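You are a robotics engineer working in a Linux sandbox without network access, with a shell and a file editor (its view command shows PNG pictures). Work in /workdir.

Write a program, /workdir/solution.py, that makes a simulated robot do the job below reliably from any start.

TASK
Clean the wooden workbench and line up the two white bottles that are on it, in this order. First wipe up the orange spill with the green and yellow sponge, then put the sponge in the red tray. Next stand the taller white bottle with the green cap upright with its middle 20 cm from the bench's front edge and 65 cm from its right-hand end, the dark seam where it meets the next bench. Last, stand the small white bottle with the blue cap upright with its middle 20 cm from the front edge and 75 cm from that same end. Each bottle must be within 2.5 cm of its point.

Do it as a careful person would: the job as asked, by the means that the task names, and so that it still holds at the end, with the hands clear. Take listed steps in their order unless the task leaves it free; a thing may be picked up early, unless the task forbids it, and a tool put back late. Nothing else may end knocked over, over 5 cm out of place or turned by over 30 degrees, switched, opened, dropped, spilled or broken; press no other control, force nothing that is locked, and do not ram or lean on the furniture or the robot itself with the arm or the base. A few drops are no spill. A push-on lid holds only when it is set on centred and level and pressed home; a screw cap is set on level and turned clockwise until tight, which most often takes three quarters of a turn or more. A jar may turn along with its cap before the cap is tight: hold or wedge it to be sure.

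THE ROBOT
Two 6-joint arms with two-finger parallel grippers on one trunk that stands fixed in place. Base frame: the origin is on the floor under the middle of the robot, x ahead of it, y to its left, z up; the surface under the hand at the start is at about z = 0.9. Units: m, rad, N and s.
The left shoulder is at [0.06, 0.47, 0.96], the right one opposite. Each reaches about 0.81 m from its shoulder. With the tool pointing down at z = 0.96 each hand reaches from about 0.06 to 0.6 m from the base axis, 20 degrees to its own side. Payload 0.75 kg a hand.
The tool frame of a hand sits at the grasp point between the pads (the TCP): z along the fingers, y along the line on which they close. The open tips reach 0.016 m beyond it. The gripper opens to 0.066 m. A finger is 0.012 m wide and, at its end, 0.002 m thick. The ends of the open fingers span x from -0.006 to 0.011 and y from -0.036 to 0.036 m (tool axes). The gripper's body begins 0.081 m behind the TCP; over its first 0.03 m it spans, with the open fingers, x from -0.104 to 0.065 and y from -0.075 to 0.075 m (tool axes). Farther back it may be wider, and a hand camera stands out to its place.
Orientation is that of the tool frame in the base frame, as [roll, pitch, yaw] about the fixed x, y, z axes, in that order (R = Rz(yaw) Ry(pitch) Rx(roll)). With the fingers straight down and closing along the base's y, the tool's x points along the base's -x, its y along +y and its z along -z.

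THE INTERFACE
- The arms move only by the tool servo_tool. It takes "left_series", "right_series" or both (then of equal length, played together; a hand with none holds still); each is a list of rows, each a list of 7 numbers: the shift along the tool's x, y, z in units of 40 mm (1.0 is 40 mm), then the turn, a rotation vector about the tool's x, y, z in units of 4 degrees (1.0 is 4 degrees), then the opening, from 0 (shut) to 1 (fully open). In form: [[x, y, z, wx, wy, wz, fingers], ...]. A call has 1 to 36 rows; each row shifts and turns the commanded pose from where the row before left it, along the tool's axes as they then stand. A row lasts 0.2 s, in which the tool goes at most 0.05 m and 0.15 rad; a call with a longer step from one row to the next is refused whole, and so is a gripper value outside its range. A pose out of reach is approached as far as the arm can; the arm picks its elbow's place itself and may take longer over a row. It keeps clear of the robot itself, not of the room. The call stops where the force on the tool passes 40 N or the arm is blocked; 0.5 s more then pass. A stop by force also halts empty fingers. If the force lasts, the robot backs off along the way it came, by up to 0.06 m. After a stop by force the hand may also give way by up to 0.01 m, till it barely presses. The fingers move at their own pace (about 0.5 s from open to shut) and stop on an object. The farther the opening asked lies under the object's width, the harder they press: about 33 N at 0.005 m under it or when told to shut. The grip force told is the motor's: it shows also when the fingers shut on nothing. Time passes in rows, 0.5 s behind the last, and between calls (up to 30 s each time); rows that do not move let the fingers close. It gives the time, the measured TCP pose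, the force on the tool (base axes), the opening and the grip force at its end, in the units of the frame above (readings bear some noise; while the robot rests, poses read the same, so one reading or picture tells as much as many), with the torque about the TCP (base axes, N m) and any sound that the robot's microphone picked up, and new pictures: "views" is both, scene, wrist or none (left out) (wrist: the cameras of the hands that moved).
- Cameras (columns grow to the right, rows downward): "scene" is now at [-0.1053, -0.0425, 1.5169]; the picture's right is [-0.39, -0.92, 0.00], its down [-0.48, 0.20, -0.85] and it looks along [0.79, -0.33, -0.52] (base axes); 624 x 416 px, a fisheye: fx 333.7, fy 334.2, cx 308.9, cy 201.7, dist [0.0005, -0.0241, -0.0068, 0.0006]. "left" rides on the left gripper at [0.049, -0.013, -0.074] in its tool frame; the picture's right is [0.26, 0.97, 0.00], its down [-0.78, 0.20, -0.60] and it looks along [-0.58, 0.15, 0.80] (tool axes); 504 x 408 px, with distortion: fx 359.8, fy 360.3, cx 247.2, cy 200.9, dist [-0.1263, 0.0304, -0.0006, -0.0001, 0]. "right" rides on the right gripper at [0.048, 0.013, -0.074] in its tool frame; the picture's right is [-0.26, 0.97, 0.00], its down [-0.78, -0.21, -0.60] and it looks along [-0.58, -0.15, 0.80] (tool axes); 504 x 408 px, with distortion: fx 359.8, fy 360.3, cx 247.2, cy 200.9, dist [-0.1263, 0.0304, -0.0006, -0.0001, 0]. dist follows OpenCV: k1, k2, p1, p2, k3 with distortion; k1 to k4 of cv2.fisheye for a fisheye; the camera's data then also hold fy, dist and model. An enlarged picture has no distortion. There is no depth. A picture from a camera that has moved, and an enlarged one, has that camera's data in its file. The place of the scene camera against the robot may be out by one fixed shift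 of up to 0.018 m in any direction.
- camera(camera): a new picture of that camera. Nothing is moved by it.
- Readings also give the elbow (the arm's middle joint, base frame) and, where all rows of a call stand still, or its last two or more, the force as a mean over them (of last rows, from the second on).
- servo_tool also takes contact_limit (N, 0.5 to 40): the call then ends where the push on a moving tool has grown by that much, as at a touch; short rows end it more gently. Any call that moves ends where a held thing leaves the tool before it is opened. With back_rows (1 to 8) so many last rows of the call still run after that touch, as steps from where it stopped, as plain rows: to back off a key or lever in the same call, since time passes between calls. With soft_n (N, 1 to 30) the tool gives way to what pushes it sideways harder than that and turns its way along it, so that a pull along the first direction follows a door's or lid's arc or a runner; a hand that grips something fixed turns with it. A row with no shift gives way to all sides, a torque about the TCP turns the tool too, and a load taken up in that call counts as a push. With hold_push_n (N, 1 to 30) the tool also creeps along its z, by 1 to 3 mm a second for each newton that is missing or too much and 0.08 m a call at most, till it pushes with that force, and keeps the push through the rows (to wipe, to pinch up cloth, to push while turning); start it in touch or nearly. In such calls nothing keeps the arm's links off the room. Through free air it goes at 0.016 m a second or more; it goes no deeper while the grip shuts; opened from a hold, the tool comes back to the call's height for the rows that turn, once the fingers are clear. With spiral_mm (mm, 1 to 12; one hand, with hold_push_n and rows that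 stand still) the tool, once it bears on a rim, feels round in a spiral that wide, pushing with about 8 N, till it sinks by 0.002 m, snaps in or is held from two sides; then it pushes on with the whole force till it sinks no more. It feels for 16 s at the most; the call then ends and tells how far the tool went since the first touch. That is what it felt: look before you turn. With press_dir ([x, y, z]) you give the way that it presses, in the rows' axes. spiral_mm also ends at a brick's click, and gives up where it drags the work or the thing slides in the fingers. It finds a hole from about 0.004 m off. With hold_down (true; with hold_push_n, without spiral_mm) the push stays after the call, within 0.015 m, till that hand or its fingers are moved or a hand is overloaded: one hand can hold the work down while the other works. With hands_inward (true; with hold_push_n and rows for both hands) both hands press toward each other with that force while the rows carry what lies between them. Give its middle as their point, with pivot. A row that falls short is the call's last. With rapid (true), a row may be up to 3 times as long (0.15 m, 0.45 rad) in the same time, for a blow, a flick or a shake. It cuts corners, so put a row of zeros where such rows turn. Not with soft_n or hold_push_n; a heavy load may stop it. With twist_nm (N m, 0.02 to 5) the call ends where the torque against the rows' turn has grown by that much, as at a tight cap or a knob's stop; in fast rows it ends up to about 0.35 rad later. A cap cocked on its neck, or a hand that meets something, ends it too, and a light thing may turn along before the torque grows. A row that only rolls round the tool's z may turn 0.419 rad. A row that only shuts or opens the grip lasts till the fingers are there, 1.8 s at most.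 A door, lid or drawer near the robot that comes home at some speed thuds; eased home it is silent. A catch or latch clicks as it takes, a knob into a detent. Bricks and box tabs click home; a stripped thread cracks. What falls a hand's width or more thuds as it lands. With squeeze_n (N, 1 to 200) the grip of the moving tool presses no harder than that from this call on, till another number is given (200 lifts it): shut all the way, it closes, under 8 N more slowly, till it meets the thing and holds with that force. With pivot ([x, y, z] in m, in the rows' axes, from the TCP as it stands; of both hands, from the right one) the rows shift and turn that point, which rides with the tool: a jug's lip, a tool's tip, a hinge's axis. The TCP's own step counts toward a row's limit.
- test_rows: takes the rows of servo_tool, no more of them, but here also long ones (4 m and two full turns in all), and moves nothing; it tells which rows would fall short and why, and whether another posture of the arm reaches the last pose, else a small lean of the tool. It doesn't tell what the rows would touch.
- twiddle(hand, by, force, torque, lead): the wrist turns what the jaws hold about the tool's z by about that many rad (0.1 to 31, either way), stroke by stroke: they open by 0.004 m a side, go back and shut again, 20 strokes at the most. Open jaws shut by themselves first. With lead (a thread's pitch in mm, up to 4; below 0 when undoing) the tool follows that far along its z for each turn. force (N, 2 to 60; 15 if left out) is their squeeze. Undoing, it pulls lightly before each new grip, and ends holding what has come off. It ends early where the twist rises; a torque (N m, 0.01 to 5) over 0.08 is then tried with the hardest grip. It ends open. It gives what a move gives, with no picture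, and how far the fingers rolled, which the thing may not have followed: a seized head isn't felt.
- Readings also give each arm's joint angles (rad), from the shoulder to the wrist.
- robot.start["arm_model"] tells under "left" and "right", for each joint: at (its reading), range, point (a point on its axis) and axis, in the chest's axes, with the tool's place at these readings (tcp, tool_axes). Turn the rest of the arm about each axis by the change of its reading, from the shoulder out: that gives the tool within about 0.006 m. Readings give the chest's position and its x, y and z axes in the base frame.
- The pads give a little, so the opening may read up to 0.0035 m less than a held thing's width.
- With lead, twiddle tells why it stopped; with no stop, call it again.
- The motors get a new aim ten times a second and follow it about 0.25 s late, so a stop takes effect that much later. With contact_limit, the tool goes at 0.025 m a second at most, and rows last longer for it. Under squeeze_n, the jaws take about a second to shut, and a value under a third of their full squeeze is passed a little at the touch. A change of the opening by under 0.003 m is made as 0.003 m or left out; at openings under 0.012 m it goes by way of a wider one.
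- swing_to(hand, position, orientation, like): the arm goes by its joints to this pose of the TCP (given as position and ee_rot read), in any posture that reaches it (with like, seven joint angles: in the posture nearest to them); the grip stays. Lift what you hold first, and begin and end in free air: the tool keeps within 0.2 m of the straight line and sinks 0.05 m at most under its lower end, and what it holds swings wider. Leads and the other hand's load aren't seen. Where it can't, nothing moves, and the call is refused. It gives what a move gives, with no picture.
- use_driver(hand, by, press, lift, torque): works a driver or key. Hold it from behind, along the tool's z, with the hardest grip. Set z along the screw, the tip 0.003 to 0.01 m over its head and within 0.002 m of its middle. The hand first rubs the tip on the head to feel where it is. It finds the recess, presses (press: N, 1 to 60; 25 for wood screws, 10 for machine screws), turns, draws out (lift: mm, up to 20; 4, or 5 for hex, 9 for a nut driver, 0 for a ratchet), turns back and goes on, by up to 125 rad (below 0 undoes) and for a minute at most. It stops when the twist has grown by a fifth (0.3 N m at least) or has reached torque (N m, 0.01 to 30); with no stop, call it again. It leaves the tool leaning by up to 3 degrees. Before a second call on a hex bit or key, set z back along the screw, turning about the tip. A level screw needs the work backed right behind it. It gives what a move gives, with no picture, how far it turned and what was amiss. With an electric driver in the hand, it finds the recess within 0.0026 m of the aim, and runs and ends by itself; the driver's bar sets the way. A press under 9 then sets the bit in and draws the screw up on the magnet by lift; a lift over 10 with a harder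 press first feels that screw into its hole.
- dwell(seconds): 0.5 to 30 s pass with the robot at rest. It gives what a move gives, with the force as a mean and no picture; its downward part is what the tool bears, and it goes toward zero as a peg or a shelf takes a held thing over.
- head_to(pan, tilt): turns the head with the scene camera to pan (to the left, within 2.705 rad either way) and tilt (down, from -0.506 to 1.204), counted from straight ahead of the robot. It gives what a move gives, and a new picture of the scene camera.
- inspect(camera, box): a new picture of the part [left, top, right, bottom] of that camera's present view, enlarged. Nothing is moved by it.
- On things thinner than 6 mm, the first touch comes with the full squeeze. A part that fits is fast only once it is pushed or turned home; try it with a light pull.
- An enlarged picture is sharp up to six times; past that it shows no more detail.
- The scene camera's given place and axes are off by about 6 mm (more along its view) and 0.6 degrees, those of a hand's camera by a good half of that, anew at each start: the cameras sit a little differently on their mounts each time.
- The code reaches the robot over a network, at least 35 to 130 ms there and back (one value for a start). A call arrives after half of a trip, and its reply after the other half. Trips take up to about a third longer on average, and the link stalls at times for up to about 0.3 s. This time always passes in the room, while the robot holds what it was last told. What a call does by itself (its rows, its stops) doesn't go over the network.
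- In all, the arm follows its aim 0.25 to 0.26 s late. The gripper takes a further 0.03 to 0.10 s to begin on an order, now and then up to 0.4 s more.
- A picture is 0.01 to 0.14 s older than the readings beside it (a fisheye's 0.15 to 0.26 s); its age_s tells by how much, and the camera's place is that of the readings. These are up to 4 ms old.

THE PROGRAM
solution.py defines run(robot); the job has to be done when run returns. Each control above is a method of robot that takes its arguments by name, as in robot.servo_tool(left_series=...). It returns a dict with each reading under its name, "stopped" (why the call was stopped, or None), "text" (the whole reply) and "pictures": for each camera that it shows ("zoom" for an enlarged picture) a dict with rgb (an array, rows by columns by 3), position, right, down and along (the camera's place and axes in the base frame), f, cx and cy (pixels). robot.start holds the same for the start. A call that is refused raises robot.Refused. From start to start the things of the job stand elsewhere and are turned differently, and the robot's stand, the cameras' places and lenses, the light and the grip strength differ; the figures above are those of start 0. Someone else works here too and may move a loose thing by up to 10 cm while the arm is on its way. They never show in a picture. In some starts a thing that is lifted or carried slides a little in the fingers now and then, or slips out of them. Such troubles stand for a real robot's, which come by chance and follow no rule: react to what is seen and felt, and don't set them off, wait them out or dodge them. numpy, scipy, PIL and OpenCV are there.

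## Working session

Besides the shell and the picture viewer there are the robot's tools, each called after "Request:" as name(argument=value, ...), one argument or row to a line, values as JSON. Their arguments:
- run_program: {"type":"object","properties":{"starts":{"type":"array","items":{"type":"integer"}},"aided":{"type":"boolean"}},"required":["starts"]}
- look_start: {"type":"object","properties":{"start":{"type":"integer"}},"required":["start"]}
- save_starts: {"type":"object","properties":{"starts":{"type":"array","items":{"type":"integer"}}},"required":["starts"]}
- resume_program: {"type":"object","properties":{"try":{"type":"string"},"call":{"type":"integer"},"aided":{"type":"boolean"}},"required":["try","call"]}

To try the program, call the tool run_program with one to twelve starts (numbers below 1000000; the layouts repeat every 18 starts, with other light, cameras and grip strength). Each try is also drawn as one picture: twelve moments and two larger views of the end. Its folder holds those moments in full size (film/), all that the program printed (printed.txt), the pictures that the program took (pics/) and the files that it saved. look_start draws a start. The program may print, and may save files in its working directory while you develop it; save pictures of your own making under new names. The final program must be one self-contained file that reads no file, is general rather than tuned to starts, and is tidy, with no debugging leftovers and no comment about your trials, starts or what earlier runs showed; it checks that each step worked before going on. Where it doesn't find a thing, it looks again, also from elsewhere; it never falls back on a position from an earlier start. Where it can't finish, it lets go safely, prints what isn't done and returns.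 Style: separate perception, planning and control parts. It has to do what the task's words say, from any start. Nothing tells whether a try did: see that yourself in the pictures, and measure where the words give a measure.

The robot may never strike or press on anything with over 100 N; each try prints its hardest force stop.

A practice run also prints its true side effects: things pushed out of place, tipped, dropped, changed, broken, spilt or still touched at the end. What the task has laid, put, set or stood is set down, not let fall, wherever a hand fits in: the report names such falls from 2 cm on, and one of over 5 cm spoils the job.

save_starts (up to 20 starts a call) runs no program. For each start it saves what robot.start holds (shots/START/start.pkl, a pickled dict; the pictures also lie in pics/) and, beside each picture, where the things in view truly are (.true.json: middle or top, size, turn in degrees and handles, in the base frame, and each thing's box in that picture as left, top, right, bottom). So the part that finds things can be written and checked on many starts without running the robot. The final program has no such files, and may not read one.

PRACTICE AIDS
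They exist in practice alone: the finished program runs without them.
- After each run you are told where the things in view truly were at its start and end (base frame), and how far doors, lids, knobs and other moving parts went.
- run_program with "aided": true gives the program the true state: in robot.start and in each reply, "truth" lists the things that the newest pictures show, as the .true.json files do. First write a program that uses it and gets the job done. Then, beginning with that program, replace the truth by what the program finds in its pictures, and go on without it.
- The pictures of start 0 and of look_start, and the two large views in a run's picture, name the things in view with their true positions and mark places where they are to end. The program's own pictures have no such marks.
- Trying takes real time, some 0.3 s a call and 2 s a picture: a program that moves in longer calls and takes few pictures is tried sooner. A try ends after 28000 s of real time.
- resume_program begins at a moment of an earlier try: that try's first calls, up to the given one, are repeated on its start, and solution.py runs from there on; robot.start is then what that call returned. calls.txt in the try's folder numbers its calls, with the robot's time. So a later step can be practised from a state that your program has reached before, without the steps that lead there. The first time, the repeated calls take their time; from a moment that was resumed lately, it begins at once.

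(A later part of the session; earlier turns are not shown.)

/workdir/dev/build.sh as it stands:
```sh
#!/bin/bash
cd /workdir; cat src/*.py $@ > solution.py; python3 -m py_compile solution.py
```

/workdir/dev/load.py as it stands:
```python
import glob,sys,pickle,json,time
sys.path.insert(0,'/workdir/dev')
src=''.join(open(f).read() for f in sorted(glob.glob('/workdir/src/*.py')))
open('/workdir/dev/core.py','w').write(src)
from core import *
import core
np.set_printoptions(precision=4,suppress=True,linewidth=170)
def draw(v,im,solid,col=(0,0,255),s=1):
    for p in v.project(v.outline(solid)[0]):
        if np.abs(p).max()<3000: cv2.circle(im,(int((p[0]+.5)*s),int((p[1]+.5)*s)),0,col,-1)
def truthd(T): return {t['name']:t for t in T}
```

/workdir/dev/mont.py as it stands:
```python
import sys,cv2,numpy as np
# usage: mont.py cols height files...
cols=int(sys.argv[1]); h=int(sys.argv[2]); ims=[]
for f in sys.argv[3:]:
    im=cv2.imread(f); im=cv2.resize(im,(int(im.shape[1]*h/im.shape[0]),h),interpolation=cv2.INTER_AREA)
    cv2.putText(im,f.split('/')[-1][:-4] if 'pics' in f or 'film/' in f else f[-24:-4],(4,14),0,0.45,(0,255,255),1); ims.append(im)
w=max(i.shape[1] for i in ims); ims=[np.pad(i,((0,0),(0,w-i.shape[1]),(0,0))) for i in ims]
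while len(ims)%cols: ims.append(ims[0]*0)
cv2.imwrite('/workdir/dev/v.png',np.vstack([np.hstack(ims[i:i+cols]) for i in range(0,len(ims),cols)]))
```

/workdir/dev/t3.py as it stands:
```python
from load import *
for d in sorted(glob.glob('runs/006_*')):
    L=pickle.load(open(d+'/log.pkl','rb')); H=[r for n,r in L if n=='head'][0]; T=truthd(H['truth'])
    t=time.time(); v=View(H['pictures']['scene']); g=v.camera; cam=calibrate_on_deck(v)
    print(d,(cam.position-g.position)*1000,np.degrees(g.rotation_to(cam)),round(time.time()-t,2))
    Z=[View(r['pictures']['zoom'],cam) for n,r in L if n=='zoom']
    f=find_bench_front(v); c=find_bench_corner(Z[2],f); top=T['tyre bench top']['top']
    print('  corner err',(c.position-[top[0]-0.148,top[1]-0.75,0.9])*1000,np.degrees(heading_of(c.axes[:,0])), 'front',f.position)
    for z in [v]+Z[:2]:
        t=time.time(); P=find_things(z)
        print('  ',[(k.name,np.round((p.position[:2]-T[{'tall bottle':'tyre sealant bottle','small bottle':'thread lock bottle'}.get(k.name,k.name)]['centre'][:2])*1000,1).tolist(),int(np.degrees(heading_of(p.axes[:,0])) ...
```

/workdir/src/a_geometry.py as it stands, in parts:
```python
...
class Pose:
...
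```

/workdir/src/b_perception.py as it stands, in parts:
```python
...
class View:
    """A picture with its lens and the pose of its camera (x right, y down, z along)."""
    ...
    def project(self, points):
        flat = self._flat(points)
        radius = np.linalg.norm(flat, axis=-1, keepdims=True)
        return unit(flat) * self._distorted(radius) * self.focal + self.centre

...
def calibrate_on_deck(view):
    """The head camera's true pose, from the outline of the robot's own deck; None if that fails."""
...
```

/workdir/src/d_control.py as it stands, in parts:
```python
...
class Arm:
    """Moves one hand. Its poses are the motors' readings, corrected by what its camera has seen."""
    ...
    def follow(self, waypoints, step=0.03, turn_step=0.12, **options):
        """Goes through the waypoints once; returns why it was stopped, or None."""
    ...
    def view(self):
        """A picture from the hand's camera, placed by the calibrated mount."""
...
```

View /workdir/dev/v.png

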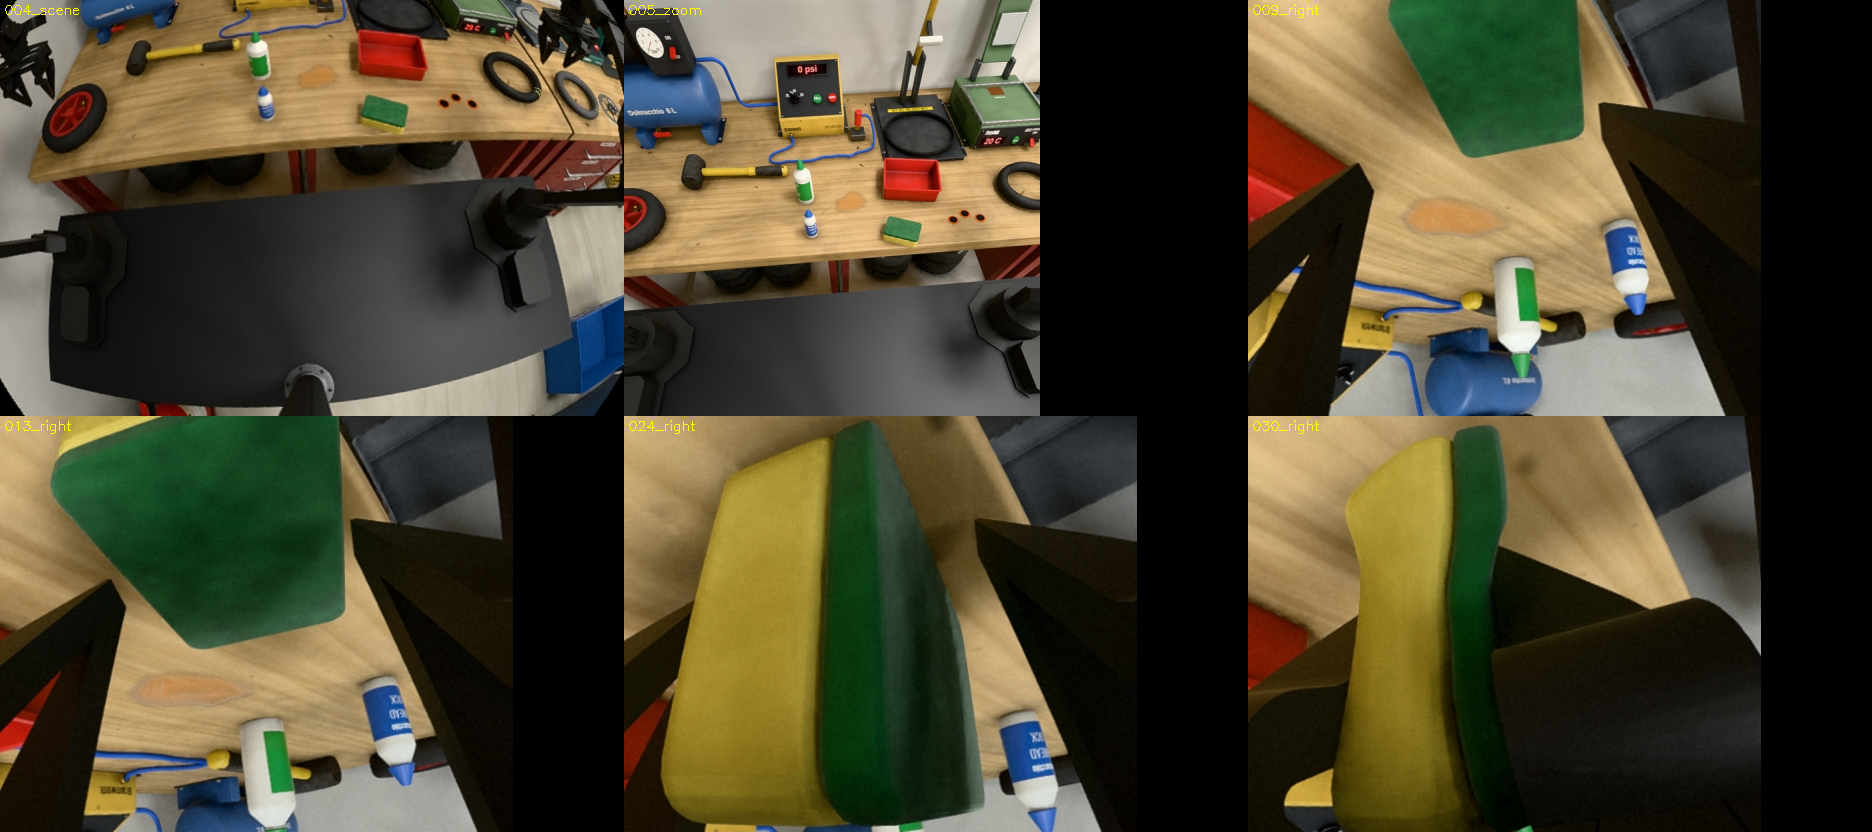

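```bash
cd /workdir && cat runs/007_start0/pics/004_scene.json; echo; cat runs/007_start0/pics/005_zoom.json; echo; python3 -c "
import json
for t in json.load(open('shots/0/pics/000_scene.true.json'))['things']: print({k:v for k,v in t.items() if k not in ('corners',)})
" | cut -c1-300; cat dev/exp2.py | head -60; python3 dev/t3.py
```

```text
{"position": [-0.1371, -0.0069, 1.4619], "right": [-0.0979, -0.9952, 0.0], "down": [-0.9044, 0.089, -0.4173], "along": [0.4153, -0.0409, -0.9088], "f": 333.7, "cx": 308.9, "cy": 201.7, "fy": 334.2, "dist": [0.0005, -0.0241, -0.0068, 0.0006], "model": "fisheye", "age_s": 0.247}
{"position": [-0.1371, -0.0069, 1.4619], "right": [-0.0979, -0.9952, 0.0], "down": [-0.9045, 0.0889, -0.4172], "along": [0.4152, -0.0408, -0.9088], "f": 369.9, "cx": 328.9, "cy": 449.3, "age_s": 0.233}
{'name': 'sponge', 'centre': [0.308, -0.208, 0.916], 'top_z': 0.932, 'box': [283, 319, 330, 350]}
{'name': 'red tray', 'centre': [0.498, -0.268, 0.922], 'size': [0.16, 0.13, 0.045], 'yaw': 81.0, 'tilt': 0, 'foot_top_z': [0.9, 0.945], 'box': [266, 245, 340, 299]}
{'name': 'tyre sealant bottle', 'centre': [0.475, 0.054, 0.965], 'size': [0.048, 0.048, 0.13], 'yaw': -173.0, 'tilt': 0, 'foot_top_z': [0.9, 1.03], 'box': [163, 281, 191, 322]}
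{'name': 'tyre bench top', 'top': [0.418, -0.03, 0.9], 'size': [1.44, 0.27], 'yaw': -90.0}
{'name': 'thread lock bottle', 'centre': [0.338, 0.041, 0.945], 'size': [0.032, 0.032, 0.09], 'yaw': -64.0, 'tilt': 0, 'foot_top_z': [0.9, 0.99], 'box': [179, 331, 202, 364]}
{'name': 'tube patch', 'centre': [0.35, -0.37, 0.901], 'size': [0.032, 0.032, 0.002], 'yaw': 90.0, 'tilt': 0, 'foot_top_z': [0.9, 0.902], 'box': [356, 299, 370, 310]}
{'name': 'tube patch', 'centre': [0.37, -0.41, 0.901], 'size': [0.032, 0.032, 0.002], 'yaw': 90.0, 'tilt': 0, 'foot_top_z': [0.9, 0.902], 'box': [366, 289, 379, 299]}
{'name': 'tube patch', 'centre': [0.35, -0.45, 0.901], 'size': [0.032, 0.032, 0.002], 'yaw': 90.0, 'tilt': 0, 'foot_top_z': [0.9, 0.902], 'box': [384, 290, 397, 300]}
{'name': 'half-filled inner tube', 'centre': [0.45, -0.63, 0.915], 'size': [0.192, 0.192, 0.03], 'yaw': 130.0, 'tilt': 0, 'foot_top_z': [0.9, 0.93], 'box': [391, 227, 456, 275]}
{'name': 'air hose', 'centre': [0.687, -0.007, 0.912], 'top_z': 0.971, 'box': [136, 211, 254, 282]}
import numpy as np, pickle
from scipy.spatial.transform import Rotation as Rot
LOG=[]
def tool(az,tilt):
    return Rot.from_euler('ZY',[az,-tilt]).as_matrix()@np.diag([-1.,1,-1])
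class Arm:
    def __init__(s,robot,side):
        s.robot=robot; s.side=side; s.r=robot.start; s.open=1.0
        s.sh=np.array([0.06,0.47 if side=='left' else -0.47,0.96])
    def pose(s): return np.array(s.r[s.side+'_position']),Rot.from_euler('xyz',s.r[s.side+'_ee_rot']).as_matrix()
    def az(s,p): return np.arctan2(p[1]-s.sh[1],p[0]-s.sh[0])
    def servo(s,rows,**k):
        s.r=s.robot.servo_tool(**{s.side+'_series':[list(map(float,r)) for r in rows]},**k); LOG.append((s.side+' servo',s.r))
        if s.r['stopped']: print('STOP',s.r['stopped'])
    def go(s,p,R,step=0.03,it=2,tol=0.002,**k):
        for i in range(it):
            p0,R0=s.pose(); w=Rot.from_matrix(R0.T@R).as_rotvec(); d=np.array(p)-p0
            if i and np.linalg.norm(d)<tol and np.linalg.norm(w)<0.015: break
            n=int(max(1,np.ceil(np.linalg.norm(d)/step),np.ceil(np.linalg.norm(w)/0.12)))
            rows=[np.r_[(R0@Rot.from_rotvec(w*j/n).as_matrix()).T@d/n/0.04,w/n/np.radians(4),s.open] for j in range(n)]
            s.servo(rows,**k)
            if s.r['stopped']: break
        print(s.side,'go',np.round(p,3),'err',np.round((s.pose()[0]-p)*1000,1),'F',s.r[s.side+'_force'],'q',s.r[s.side+'_joint angles'])
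    def grip(s,o,**k):
        s.open=o; s.servo([[0]*6+[o]]*3,**k); print('gap',s.r[s.side+'_finger_gap'],s.r[s.side+'_grip_force'])
    def pic(s,tag):
        r=s.robot.camera(camera=s.side); LOG.append((tag,{**s.r,**r}))
def thing(r,n): return [t for t in r['truth'] if t['name']==n][0]
def run(robot):
    L,Rr=Arm(robot,'left'),Arm(robot,'right'); LOG.append(('start',robot.start))
    try:
        Rr.go([0.27,-0.52,1.15],tool(0,0)); L.r=Rr.r; L.go([0.27,0.45,1.15],tool(0,0))
        r=robot.head_to(pan=-0.3,tilt=0.8); LOG.append(('head',r))
        for box in ([80,100,330,350],[250,90,500,340],[400,110,600,310]):
            r=robot.inspect(camera='scene',box=box); LOG.append(('zoom',r))
        b=np.array(thing(r,'tyre sealant bottle')['centre']); g=np.r_[b[:2],0.975]
        R=tool(L.az(g),np.radians(45))
        L.go(g-0.12*R[:,2]+[0,0,0.04],R); L.pic('far')
        L.go(g-0.10*R[:,2],R); L.pic('mid')
        L.go(g-0.06*R[:,2],R); L.pic('near')
        L.go(g,R,step=0.015); L.pic('at')
        L.grip(0); L.pic('held')
        def rec(A,name):
            r=robot.dwell(seconds=0.5); A.r=r; LOG.append(('hold',r))
            try: t=thing(r,name)
            except IndexError: print('no truth'); return
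            p,R=A.pose(); print('   HOLD',t['centre'],t.get('tilt'),t.get('yaw'),'in tool',np.round(R.T@(np.array(t['centre'])-p)*1000,1))
        rec(L,'tyre sealant bottle')
        r=robot.inspect(camera='scene',box=[80,60,330,310]); LOG.append(('zoomhand',r))
        L.go(g+[0,0,0.12],R); rec(L,'tyre sealant bottle')
        for p in ([0.47,-0.1,1.09],[0.35,-0.1,1.09],[0.35,0.1,1.09],[0.45,0.3,1.09],[0.5,0.1,1.09]):
            L.go(np.array(p),tool(L.az(p),np.radians(45))); rec(L,'tyre sealant bottle')
        L.go(g+[0,0,0.12],R); rec(L,'tyre sealant bottle')
        L.go(g+[0,0,0.02],R); rec(L,'tyre sealant bottle')
        L.go(g+[0,0,-0.02],R,it=1,step=0.005,contact_limit=6); rec(L,'tyre sealant bottle')
        L.grip(1); L.go(g-0.12*R[:,2],R); rec(L,'tyre sealant bottle')
        L.go([0.27,0.45,1.15],tool(0,0))
        Rr.r=L.r
        t=thing(L.r,'sponge'); c=np.array(t['corners'])[:,:2]
        e=max([c[1]-c[0],c[2]-c[1]],key=np.linalg.norm); a=np.arctan2(e[1],e[0]); g=np.r_[t['centre'][:2],0.925]
runs/006_start1 [-5.3487 -5.0267  3.8323] [ 0.0101 -0.256  -0.4085] 0.09
  corner err [-2.5274 -0.7367  0.    ] -0.06521896967708461 front [ 0.1971 -0.0452  0.9   ]
   [('tall bottle', [5.1, 2.0], 7, 0), ('small bottle', [4.5, 2.5], 0, 0), ('sponge', [2.6, 1.0], 81, 0), ('red tray', [9.1, -0.8], 91, 0)] 1.06
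   [('tall bottle', [0.9, -0.5], 12, 0), ('small bottle', [1.5, 0.2], 5, 0), ('sponge', [0.1, -0.7], 81, 0)] 1.33
   [('red tray', [3.0, -3.1], 90, 0)] 1.15
runs/006_start12 [ -4.5349 -16.6373  14.1069] [-0.6404 -0.2794 -0.4645] 0.13
  corner err [-0.6208  0.7379  0.    ] -0.05989142451630267 front [ 0.1971 -0.0502  0.9   ]
   [('tall bottle', [3.2, 1.0], 13, 0), ('small bottle', [3.1, 1.6], 7, 0), ('sponge', [1.9, 1.3], 33, 0), ('red tray', [6.5, -1.3], 86, 0)] 1.02
   [('tall bottle', [1.1, 0.0], 11, 0), ('small bottle', [1.4, 0.4], -10, 0)] 1.24
   [('sponge', [1.4, 0.1], 33, 0), ('red tray', [3.1, -2.8], 86, 0)] 0.93Traceback (most recent call last):
  File "/workdir/dev/t3.py", line 5, in <module>
    print(d,(cam.position-g.position)*1000,np.degrees(g.rotation_to(cam)),round(time.time()-t,2))
             ^^^^^^^^^^^^
AttributeError: 'NoneType' object has no attribute 'position'
```

```bash
cd /workdir && ls runs/006_start1/pics/*.png | tr '\n' ' '; P=runs/006_start1/pics; python3 dev/mont.py 4 380 $(ls $P/*_left.png | tail -n +2 | head -5) $(ls $P/*_zoom.png | tail -1) runs/006_start1/film/$(ls runs/006_start1/film | sed -n 3p) runs/006_start1/film/$(ls runs/006_start1/film | sed -n 11p); python3 -c "
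import pickle
s=pickle.load(open('shots/0/start.pkl','rb')); print(s.keys()); print(s['arm_model']['left'])"
```

```text
runs/006_start1/pics/000_left.png runs/006_start1/pics/000_right.png runs/006_start1/pics/000_scene.png runs/006_start1/pics/004_scene.png runs/006_start1/pics/005_zoom.png runs/006_start1/pics/006_zoom.png runs/006_start1/pics/007_zoom.png dict_keys(['stopped', 'text', 'time_s', 'left_position', 'left_ee_rot', 'left_force', 'left_moment', 'left_finger_gap', 'left_grip_force', 'left_joint angles', 'left_elbow', 'right_position', 'right_ee_rot', 'right_force', 'right_moment', 'right_finger_gap', 'right_grip_force', 'right_joint angles', 'right_elbow', 'chest position', 'chest axes', 'head pan, tilt', 'pictures', 'arm_model'])
{'at': [1.08123, 0.54018, 0.0, 0.6627, 0.00052, 1.95355, 1.07809], 'range': [[-3.05433, 3.05433], [-1.81514, 1.22173], [0.0, 0.0], [0.03491, 3.10669], [-3.05433, 3.05433], [-1.8326, 2.19911], [-3.05433, 3.05433]], 'point': [[0.06, 0.47, -0.0481], [0.06, 0.47, 0.0], [0.06, 0.47, 0.0], [0.1566, 0.2888, 0.2267], [0.2443, 0.1241, 0.2986], [0.2882, 0.0417, 0.3346], [0.2874, 0.0431, 0.2298]], 'axis': [[0.0, 0.0, -1.0], [0.8825, 0.4703, 0.0], [0.0, 0.0, 0.0], [0.8825, 0.4703, 0.0], [-0.4388, 0.8235, -0.3597], [0.8826, 0.4701, -0.0005], [0.0074, -0.0128, 0.9999]], 'slides': [False, False, False, False, False, False, False], 'tcp': [0.2868, 0.0443, 0.1348], 'tool_axes': [[-1.0, 0.0024, 0.0066], [0.0025, 0.9999, 0.0128], [-0.0066, 0.0128, -0.9999]]}
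```

View /workdir/dev/v.png

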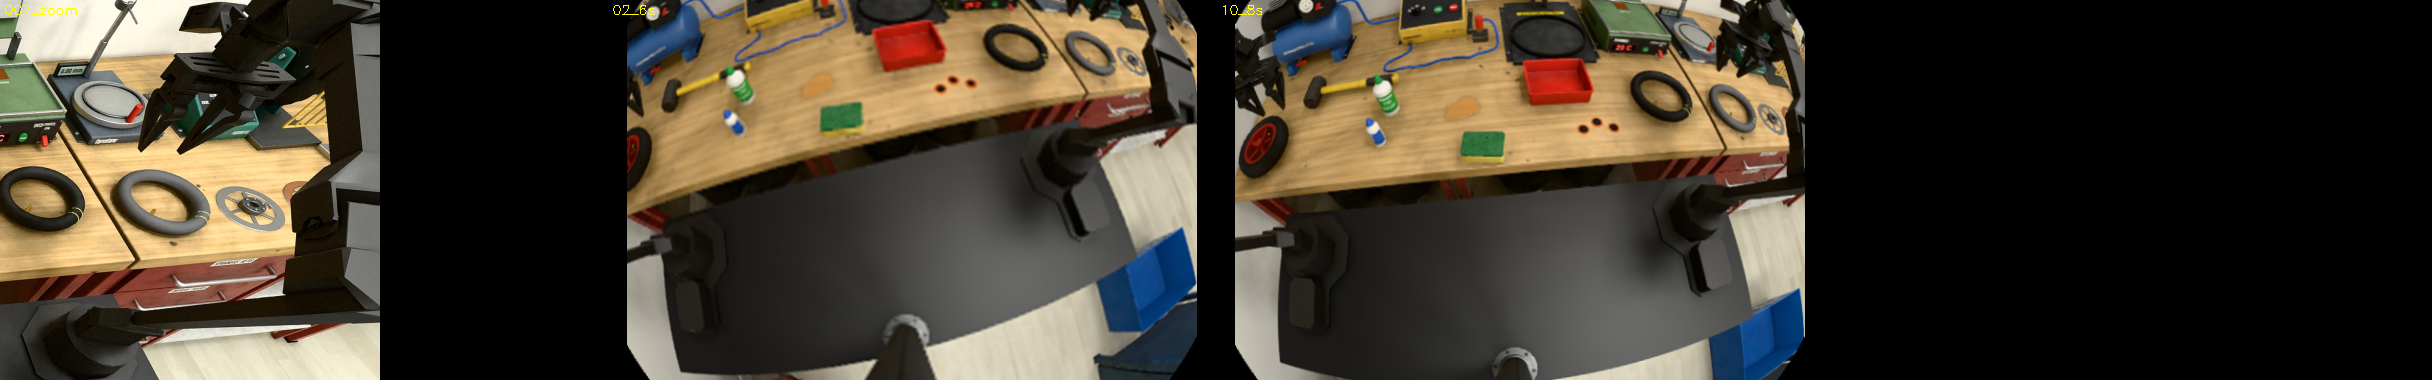

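```bash
cd /workdir && ls runs/005_start0/pics/*.png | tr '\n' ' '; P=runs/005_start0/pics; python3 dev/mont.py 4 330 $(ls $P/*_left.png | tail -n +2 | head -5) $(ls $P/*_zoom.png | sed -n 4p) runs/005_start0/film/$(ls runs/005_start0/film | sed -n 5p)
```

```text
runs/005_start0/pics/000_left.png runs/005_start0/pics/000_right.png runs/005_start0/pics/000_scene.png runs/005_start0/pics/006_scene.png runs/005_start0/pics/007_zoom.png runs/005_start0/pics/008_zoom.png runs/005_start0/pics/009_zoom.png runs/005_start0/pics/012_left.png runs/005_start0/pics/016_left.png runs/005_start0/pics/019_left.png runs/005_start0/pics/021_left.png runs/005_start0/pics/024_left.png runs/005_start0/pics/026_zoom.png runs/005_start0/pics/067_right.png runs/005_start0/pics/070_right.png runs/005_start0/pics/072_right.png runs/005_start0/pics/073_zoom.png 
```

View /workdir/dev/v.png

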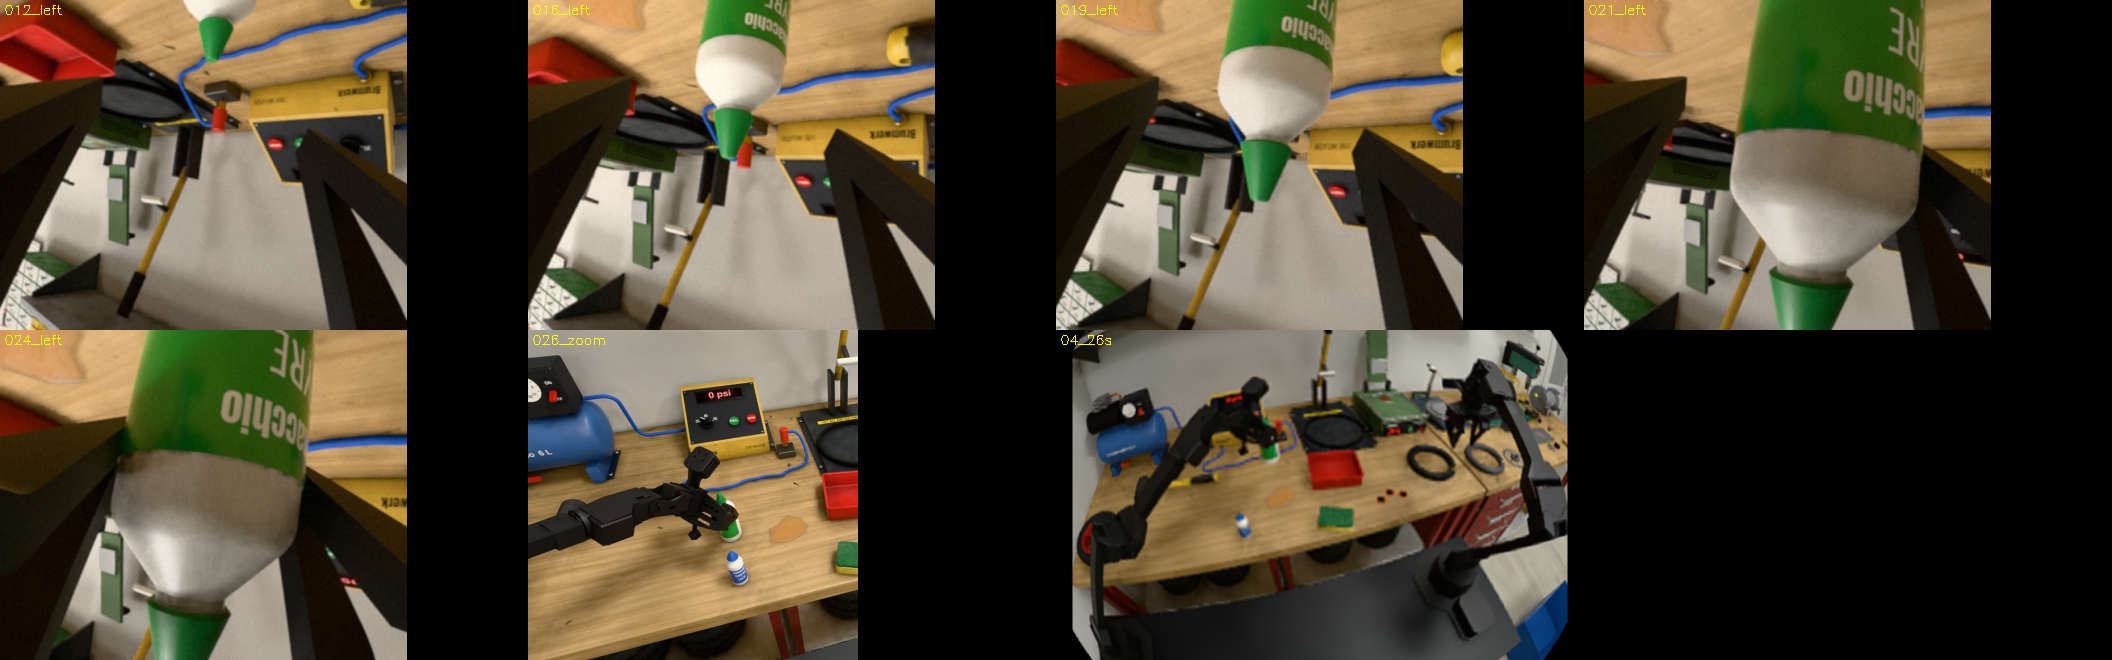

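```bash
cd /workdir && cat > dev/exp_data.py <<'EOF'

import json
def tool(p,az,tilt): return Pose(np.array(p,float),Rotation.from_euler('ZY',[az,-tilt]).as_matrix()@np.diag([-1.,1,-1]))
def zbox(view,points):
    px=view.project(points); lo=np.clip(px.min(0),0,view.size-1); hi=np.clip(px.max(0),0,view.size-1)
    return [int(v) for v in (*lo,*hi)]
def run(robot):
    L,R=Arm(robot,'left'),Arm(robot,'right')
    R.follow([tool([0.27,-0.52,1.15],0,0)],step=0.045); L.follow([tool([0.27,0.45,1.15],0,0)],step=0.045)
    r=robot.head_to(pan=-0.1,tilt=1.14); T={t['name']:t for t in r['truth']}
    json.dump(r['truth'],open('truth.json','w'))
    v=View(r['pictures']['scene']); cam=calibrate_on_deck(v); print('cal',cam is not None)
    def z(pts): robot.inspect(camera='scene',box=zbox(v,pts))
    z([(x,y,0.9) for x in (0.2,0.55) for y in (-0.9,-0.55)])
    z([(0.2,0,0.9),(0.66,0,0.9),(0.4,-0.46,0.9),(0.4,0.4,0.9)])
    cube=np.array(list(product((-1,1),(-1,1),(0,0.8))))
    for n in ('sponge','red tray','tyre sealant bottle','thread lock bottle'):
        c=np.array(T[n]['centre']); c[2]=0.9; z(c+0.12*cube)
    top=T['tyre bench top']['top']; z(np.array([top[0]+0.032,top[1]-0.04,0.9])+0.12*cube*[1,1,0])
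EOF
dev/build.sh dev/exp_data.py
```

```text
(no output)
```

Request:
run_program(
  starts=[0,1,2,3,5,6,7,8],
  aided=true,
)

```text
start 0: the program ran to its end; ended at 7 s after 10 calls; force stops 0; side effects: sponge was laid on the spill, not wiped over it; picture: runs/008_start0/film.png
truly, at the start (base frame, m): sponge middle [0.308, -0.208, 0.916]; red tray middle [0.498, -0.268, 0.922], turned 81.0 degrees; tyre sealant bottle middle [0.475, 0.054, 0.965], turned -173.0 degrees; tyre bench top top [0.418, -0.03, 0.9], turned -90.0 degrees; thread lock bottle middle [0.338, 0.041, 0.945], turned -64.0 degrees; tube patch middle [0.35, -0.37, 0.901], turned 90.0 degrees; tube patch middle [0.37, -0.41, 0.901], turned 90.0 degrees; tube patch middle [0.35, -0.45, 0.901], turned 90.0 degrees; half-filled inner tube middle [0.45, -0.63, 0.915], turned 130.0 degrees; air hose middle [0.687, -0.007, 0.912]
truly, at the end (base frame, m): sponge middle [0.308, -0.208, 0.916]; red tray middle [0.498, -0.268, 0.922], turned 81.0 degrees; tyre sealant bottle middle [0.475, 0.054, 0.965], turned -173.0 degrees; tyre bench top top [0.418, -0.03, 0.9], turned -90.0 degrees; thread lock bottle middle [0.338, 0.041, 0.945], turned -64.0 degrees; tube patch middle [0.35, -0.45, 0.901], turned 90.0 degrees; tube patch middle [0.37, -0.41, 0.901], turned 90.0 degrees; scooter wheel middle [0.42, 0.57, 0.925], turned -70.0 degrees; tube patch middle [0.35, -0.37, 0.901], turned 90.0 degrees; half-filled inner tube middle [0.45, -0.63, 0.915], turned 130.0 degrees; rubber mallet middle [0.595, 0.27, 0.929], turned 90.0 degrees; patch press start button middle [0.643, -0.65, 0.93], slid to -0.0 (shut 0.0, open 0.003)
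truly, parts that move: patch press start button slides from 0 (shut) to 3 (open) mm: -0 at the start, -0 to -0 on the way, -0 at the end
cal True

start 1: the program ran to its end; ended at 6 s after 10 calls; force stops 0; side effects: sponge was laid on the spill, not wiped over it; picture: runs/008_start1/film.png
truly, at the start (base frame, m): sponge middle [0.261, 0.021, 0.916]; red tray middle [0.45, -0.18, 0.922], turned 90.0 degrees; tyre sealant bottle middle [0.428, 0.266, 0.965], turned -68.0 degrees; tyre bench top top [0.368, 0.12, 0.9], turned -90.0 degrees; thread lock bottle middle [0.323, 0.281, 0.945], turned -138.0 degrees; tube patch middle [0.3, -0.22, 0.901], turned 90.0 degrees; tube patch middle [0.32, -0.26, 0.901], turned 90.0 degrees; tube patch middle [0.3, -0.3, 0.901], turned 90.0 degrees; air hose middle [0.637, 0.143, 0.912]; rubber mallet middle [0.545, 0.42, 0.929], turned 90.0 degrees; half-filled inner tube middle [0.4, -0.48, 0.915], turned 130.0 degrees
truly, at the end (base frame, m): sponge middle [0.261, 0.021, 0.916]; red tray middle [0.45, -0.18, 0.922], turned 90.0 degrees; tyre sealant bottle middle [0.428, 0.266, 0.965], turned -68.0 degrees; tyre bench top top [0.368, 0.12, 0.9], turned -90.0 degrees; thread lock bottle middle [0.323, 0.281, 0.945], turned -138.0 degrees; half-filled inner tube middle [0.4, -0.48, 0.915], turned 130.0 degrees; tube patch middle [0.3, -0.3, 0.901], turned 90.0 degrees; half-filled inner tube middle [0.36, -0.75, 0.915], turned 130.0 degrees; rubber mallet middle [0.545, 0.42, 0.929], turned 90.0 degrees; tube patch middle [0.32, -0.26, 0.901], turned 90.0 degrees; scooter wheel middle [0.37, 0.72, 0.925], turned -70.0 degrees; patch press power switch middle [0.58, -0.555, 0.924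], turned to -0.0 degrees (shut 0.0, open 50.0); tube patch middle [0.3, -0.22, 0.901], turned 90.0 degrees; patch press start button middle [0.593, -0.5, 0.93], slid to -0.0 (shut 0.0, open 0.003)
truly, parts that move: patch press power switch turns from 0 (shut) to 50 (open) degrees: -0 at the start, -0 to -0 on the way, -0 at the end; patch press start button slides from 0 (shut) to 3 (open) mm: -0 at the start, -0 to -0 on the way, -0 at the end
cal True

start 2: the program ran to its end; ended at 6 s after 10 calls; force stops 0; side effects: sponge was laid on the spill, not wiped over it; picture: runs/008_start2/film.png
truly, at the start (base frame, m): sponge middle [0.449, -0.091, 0.916]; red tray middle [0.455, -0.283, 0.922], turned 74.0 degrees; tyre sealant bottle middle [0.457, 0.163, 0.965], turned 166.0 degrees; tyre bench top top [0.368, 0.07, 0.9], turned -90.0 degrees; thread lock bottle middle [0.356, 0.157, 0.945], turned 57.0 degrees; tube patch middle [0.3, -0.27, 0.901], turned 90.0 degrees; tube patch middle [0.32, -0.31, 0.901], turned 90.0 degrees; tube patch middle [0.3, -0.35, 0.901], turned 90.0 degrees; air hose middle [0.637, 0.094, 0.912]
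truly, at the end (base frame, m): sponge middle [0.449, -0.091, 0.916]; red tray middle [0.455, -0.283, 0.922], turned 74.0 degrees; tyre sealant bottle middle [0.457, 0.163, 0.965], turned 166.0 degrees; tyre bench top top [0.368, 0.07, 0.9], turned -90.0 degrees; thread lock bottle middle [0.356, 0.157, 0.945], turned 57.0 degrees; half-filled inner tube middle [0.4, -0.53, 0.915], turned 130.0 degrees; tube patch middle [0.3, -0.35, 0.901], turned 90.0 degrees; scooter wheel middle [0.37, 0.67, 0.925], turned -70.0 degrees; tube patch middle [0.32, -0.31, 0.901], turned 90.0 degrees; rubber mallet middle [0.545, 0.37, 0.929], turned 90.0 degrees; tube patch middle [0.3, -0.27, 0.901], turned 90.0 degrees; half-filled inner tube middle [0.36, -0.8, 0.915], turned 130.0 degrees; patch press start button middle [0.593, -0.55, 0.93], slid to -0.0 (shut 0.0, open 0.003); patch press power switch middle [0.581, -0.605, 0.924], turned to -0.0 degrees (shut 0.0, open 50.0)
truly, parts that move: patch press start button slides from 0 (shut) to 3 (open) mm: -0 at the start, -0 to -0 on the way, -0 at the end; patch press power switch turns from 0 (shut) to 50 (open) degrees: -0 at the start, -0 to -0 on the way, -0 at the end
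cal True

start 3: the program ran to its end; ended at 7 s after 10 calls; force stops 0; side effects: sponge was laid on the spill, not wiped over it; picture: runs/008_start3/film.png
truly, at the start (base frame, m): sponge middle [0.272, -0.16, 0.916]; red tray middle [0.446, -0.335, 0.922], turned -94.0 degrees; tyre sealant bottle middle [0.433, 0.192, 0.965], turned 91.0 degrees; tyre bench top top [0.368, 0.02, 0.9], turned -90.0 degrees; thread lock bottle middle [0.365, 0.185, 0.945], turned 148.0 degrees; tube patch middle [0.3, -0.32, 0.901], turned 90.0 degrees; tube patch middle [0.32, -0.36, 0.901], turned 90.0 degrees; tube patch middle [0.3, -0.4, 0.901], turned 90.0 degrees; air hose middle [0.637, 0.044, 0.912]; rubber mallet middle [0.545, 0.32, 0.929], turned 90.0 degrees
truly, at the end (base frame, m): sponge middle [0.272, -0.16, 0.916]; red tray middle [0.446, -0.335, 0.922], turned -94.0 degrees; tyre sealant bottle middle [0.433, 0.192, 0.965], turned 91.0 degrees; tyre bench top top [0.368, 0.02, 0.9], turned -90.0 degrees; thread lock bottle middle [0.365, 0.185, 0.945], turned 148.0 degrees; half-filled inner tube middle [0.4, -0.58, 0.915], turned 130.0 degrees; tube patch middle [0.3, -0.4, 0.901], turned 90.0 degrees; scooter wheel middle [0.37, 0.62, 0.925], turned -70.0 degrees; tube patch middle [0.32, -0.36, 0.901], turned 90.0 degrees; tube patch middle [0.3, -0.32, 0.901], turned 90.0 degrees; rubber mallet middle [0.545, 0.32, 0.929], turned 90.0 degrees; patch press start button middle [0.593, -0.6, 0.93], slid to -0.0 (shut 0.0, open 0.003); patch press power switch middle [0.581, -0.655, 0.924], turned to -0.0 degrees (shut 0.0, open 50.0); half-filled inner tube middle [0.36, -0.85, 0.915], turned 130.0 degrees; compressor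 power switch middle [0.723, 0.416, 1.144], turned to -0.0 degrees (shut 0.0, open 50.0)
truly, parts that move: patch press start button slides from 0 (shut) to 3 (open) mm: -0 at the start, -0 to -0 on the way, -0 at the end; patch press power switch turns from 0 (shut) to 50 (open) degrees: -0 at the start, -0 to -0 on the way, -0 at the end; compressor power switch turns from 0 (shut) to 50 (open) degrees: -0 at the start, -0 to -0 on the way, -0 at the end
cal True

start 5: the program ran to its end; ended at 6 s after 10 calls; force stops 0; side effects: sponge was laid on the spill, not wiped over it; picture: runs/008_start5/film.png
truly, at the start (base frame, m): sponge middle [0.408, -0.208, 0.916]; red tray middle [0.475, -0.354, 0.922], turned -7.0 degrees; tyre sealant bottle middle [0.515, 0.1, 0.965], turned 126.0 degrees; tyre bench top top [0.418, 0.02, 0.9], turned -90.0 degrees; thread lock bottle middle [0.299, 0.128, 0.945], turned 60.0 degrees; tube patch middle [0.35, -0.32, 0.901], turned 90.0 degrees; tube patch middle [0.37, -0.36, 0.901], turned 90.0 degrees; tube patch middle [0.35, -0.4, 0.901], turned 90.0 degrees; half-filled inner tube middle [0.45, -0.58, 0.915], turned 130.0 degrees
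truly, at the end (base frame, m): sponge middle [0.408, -0.208, 0.916]; red tray middle [0.475, -0.354, 0.922], turned -7.0 degrees; tyre sealant bottle middle [0.515, 0.1, 0.965], turned 126.0 degrees; tyre bench top top [0.418, 0.02, 0.9], turned -90.0 degrees; thread lock bottle middle [0.299, 0.128, 0.945], turned 60.0 degrees; tube patch middle [0.35, -0.4, 0.901], turned 90.0 degrees; half-filled inner tube middle [0.45, -0.58, 0.915], turned 130.0 degrees; tube patch middle [0.37, -0.36, 0.901], turned 90.0 degrees; scooter wheel middle [0.42, 0.62, 0.925], turned -70.0 degrees; tube patch middle [0.35, -0.32, 0.901], turned 90.0 degrees; rubber mallet middle [0.595, 0.32, 0.929], turned 90.0 degrees; half-filled inner tube middle [0.41, -0.85, 0.915], turned 130.0 degrees; patch press start button middle [0.643, -0.6, 0.93], slid to -0.0 (shut 0.0, open 0.003); patch press power switch middle [0.63, -0.655, 0.924], turned to -0.0 degrees (shut 0.0, open 50.0)
truly, parts that move: patch press power switch turns from 0 (shut) to 50 (open) degrees: -0 at the start, -0 to -0 on the way, -0 at the end; patch press start button slides from 0 (shut) to 3 (open) mm: -0 at the start, -0 to -0 on the way, -0 at the end
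cal True

start 6: the program ran to its end; ended at 7 s after 10 calls; force stops 0; side effects: sponge was laid on the spill, not wiped over it; picture: runs/008_start6/film.png
truly, at the start (base frame, m): sponge middle [0.351, -0.063, 0.916]; red tray middle [0.481, -0.232, 0.922], turned -9.0 degrees; tyre sealant bottle middle [0.502, 0.095, 0.965], turned -90.0 degrees; tyre bench top top [0.418, 0.02, 0.9], turned -90.0 degrees; thread lock bottle middle [0.317, 0.088, 0.945], turned 66.0 degrees; tube patch middle [0.35, -0.32, 0.901], turned 90.0 degrees; tube patch middle [0.37, -0.36, 0.901], turned 90.0 degrees; tube patch middle [0.35, -0.4, 0.901], turned 90.0 degrees
truly, at the end (base frame, m): sponge middle [0.351, -0.063, 0.916]; red tray middle [0.481, -0.232, 0.922], turned -9.0 degrees; tyre sealant bottle middle [0.502, 0.095, 0.965], turned -90.0 degrees; tyre bench top top [0.418, 0.02, 0.9], turned -90.0 degrees; thread lock bottle middle [0.317, 0.088, 0.945], turned 66.0 degrees; tube patch middle [0.35, -0.4, 0.901], turned 90.0 degrees; half-filled inner tube middle [0.45, -0.58, 0.915], turned 130.0 degrees; scooter wheel middle [0.42, 0.62, 0.925], turned -70.0 degrees; tube patch middle [0.37, -0.36, 0.901], turned 90.0 degrees; tube patch middle [0.35, -0.32, 0.901], turned 90.0 degrees; rubber mallet middle [0.595, 0.32, 0.929], turned 90.0 degrees; half-filled inner tube middle [0.41, -0.85, 0.915], turned 130.0 degrees; patch press start button middle [0.643, -0.6, 0.93], slid to -0.0 (shut 0.0, open 0.003); patch press power switch middle [0.631, -0.655, 0.924], turned to -0.0 degrees (shut 0.0, open 50.0)
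truly, parts that move: patch press power switch turns from 0 (shut) to 50 (open) degrees: -0 at the start, -0 to -0 on the way, -0 at the end; patch press start button slides from 0 (shut) to 3 (open) mm: -0 at the start, -0 to -0 on the way, -0 at the end
cal True

start 7: the program ran to its end; ended at 7 s after 10 calls; force stops 0; side effects: sponge was laid on the spill, not wiped over it; picture: runs/008_start7/film.png
truly, at the start (base frame, m): sponge middle [0.3, -0.16, 0.916]; red tray middle [0.454, -0.326, 0.922], turned -70.0 degrees; tyre sealant bottle middle [0.426, 0.099, 0.965], turned 60.0 degrees; tyre bench top top [0.368, 0.02, 0.9], turned -90.0 degrees; thread lock bottle middle [0.304, 0.106, 0.945], turned -68.0 degrees; tube patch middle [0.3, -0.32, 0.901], turned 90.0 degrees; tube patch middle [0.32, -0.36, 0.901], turned 90.0 degrees; tube patch middle [0.3, -0.4, 0.901], turned 90.0 degrees; half-filled inner tube middle [0.4, -0.58, 0.915], turned 130.0 degrees; air hose middle [0.637, 0.043, 0.912]; air chuck middle [0.71, -0.085, 0.957], turned -90.0 degrees
truly, at the end (base frame, m): sponge middle [0.3, -0.16, 0.916]; red tray middle [0.454, -0.326, 0.922], turned -70.0 degrees; tyre sealant bottle middle [0.426, 0.099, 0.965], turned 60.0 degrees; tyre bench top top [0.368, 0.02, 0.9], turned -90.0 degrees; thread lock bottle middle [0.304, 0.106, 0.945], turned -68.0 degrees; half-filled inner tube middle [0.4, -0.58, 0.915], turned 130.0 degrees; tube patch middle [0.3, -0.4, 0.901], turned 90.0 degrees; scooter wheel middle [0.37, 0.62, 0.925], turned -70.0 degrees; tube patch middle [0.32, -0.36, 0.901], turned 90.0 degrees; tube patch middle [0.3, -0.32, 0.901], turned 90.0 degrees; rubber mallet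 middle [0.545, 0.32, 0.929], turned 90.0 degrees; patch press start button middle [0.593, -0.6, 0.93], slid to -0.0 (shut 0.0, open 0.003); patch press power switch middle [0.58, -0.655, 0.924], turned to -0.0 degrees (shut 0.0, open 50.0); half-filled inner tube middle [0.36, -0.85, 0.915], turned 130.0 degrees
truly, parts that move: patch press start button slides from 0 (shut) to 3 (open) mm: -0 at the start, -0 to -0 on the way, -0 at the end; patch press power switch turns from 0 (shut) to 50 (open) degrees: -0 at the start, -0 to -0 on the way, -0 at the end
cal True

start 8: the program ran to its end; ended at 6 s after 10 calls; force stops 0; side effects: sponge was laid on the spill, not wiped over it; picture: runs/008_start8/film.png
truly, at the start (base frame, m): sponge middle [0.316, -0.14, 0.916]; red tray middle [0.481, -0.149, 0.922], turned -180.0 degrees; tyre sealant bottle middle [0.483, 0.178, 0.965], turned -26.0 degrees; tyre bench top top [0.418, 0.07, 0.9], turned -90.0 degrees; thread lock bottle middle [0.401, 0.179, 0.945], turned -2.0 degrees; tube patch middle [0.35, -0.27, 0.901], turned 90.0 degrees; tube patch middle [0.37, -0.31, 0.901], turned 90.0 degrees; tube patch middle [0.35, -0.35, 0.901], turned 90.0 degrees; air hose middle [0.687, 0.093, 0.912]; rubber mallet middle [0.595, 0.37, 0.929], turned 90.0 degrees
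truly, at the end (base frame, m): sponge middle [0.316, -0.14, 0.916]; red tray middle [0.481, -0.149, 0.922], turned -180.0 degrees; tyre sealant bottle middle [0.483, 0.178, 0.965], turned -26.0 degrees; tyre bench top top [0.418, 0.07, 0.9], turned -90.0 degrees; thread lock bottle middle [0.401, 0.179, 0.945], turned -2.0 degrees; half-filled inner tube middle [0.45, -0.53, 0.915], turned 130.0 degrees; tube patch middle [0.35, -0.35, 0.901], turned 90.0 degrees; tube patch middle [0.37, -0.31, 0.901], turned 90.0 degrees; scooter wheel middle [0.42, 0.67, 0.925], turned -70.0 degrees; tube patch middle [0.35, -0.27, 0.901], turned 90.0 degrees; half-filled inner tube middle [0.41, -0.8, 0.915], turned 130.0 degrees; rubber mallet middle [0.595, 0.37, 0.929], turned 90.0 degrees; patch press power switch middle [0.63, -0.605, 0.924], turned to -0.0 degrees (shut 0.0, open 50.0); patch press start button middle [0.643, -0.55, 0.93], slid to -0.0 (shut 0.0, open 0.003)
truly, parts that move: patch press power switch turns from 0 (shut) to 50 (open) degrees: -0 at the start, -0 to -0 on the way, -0 at the end; patch press start button slides from 0 (shut) to 3 (open) mm: -0 at the start, -0 to -0 on the way, -0 at the end
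cal True
```

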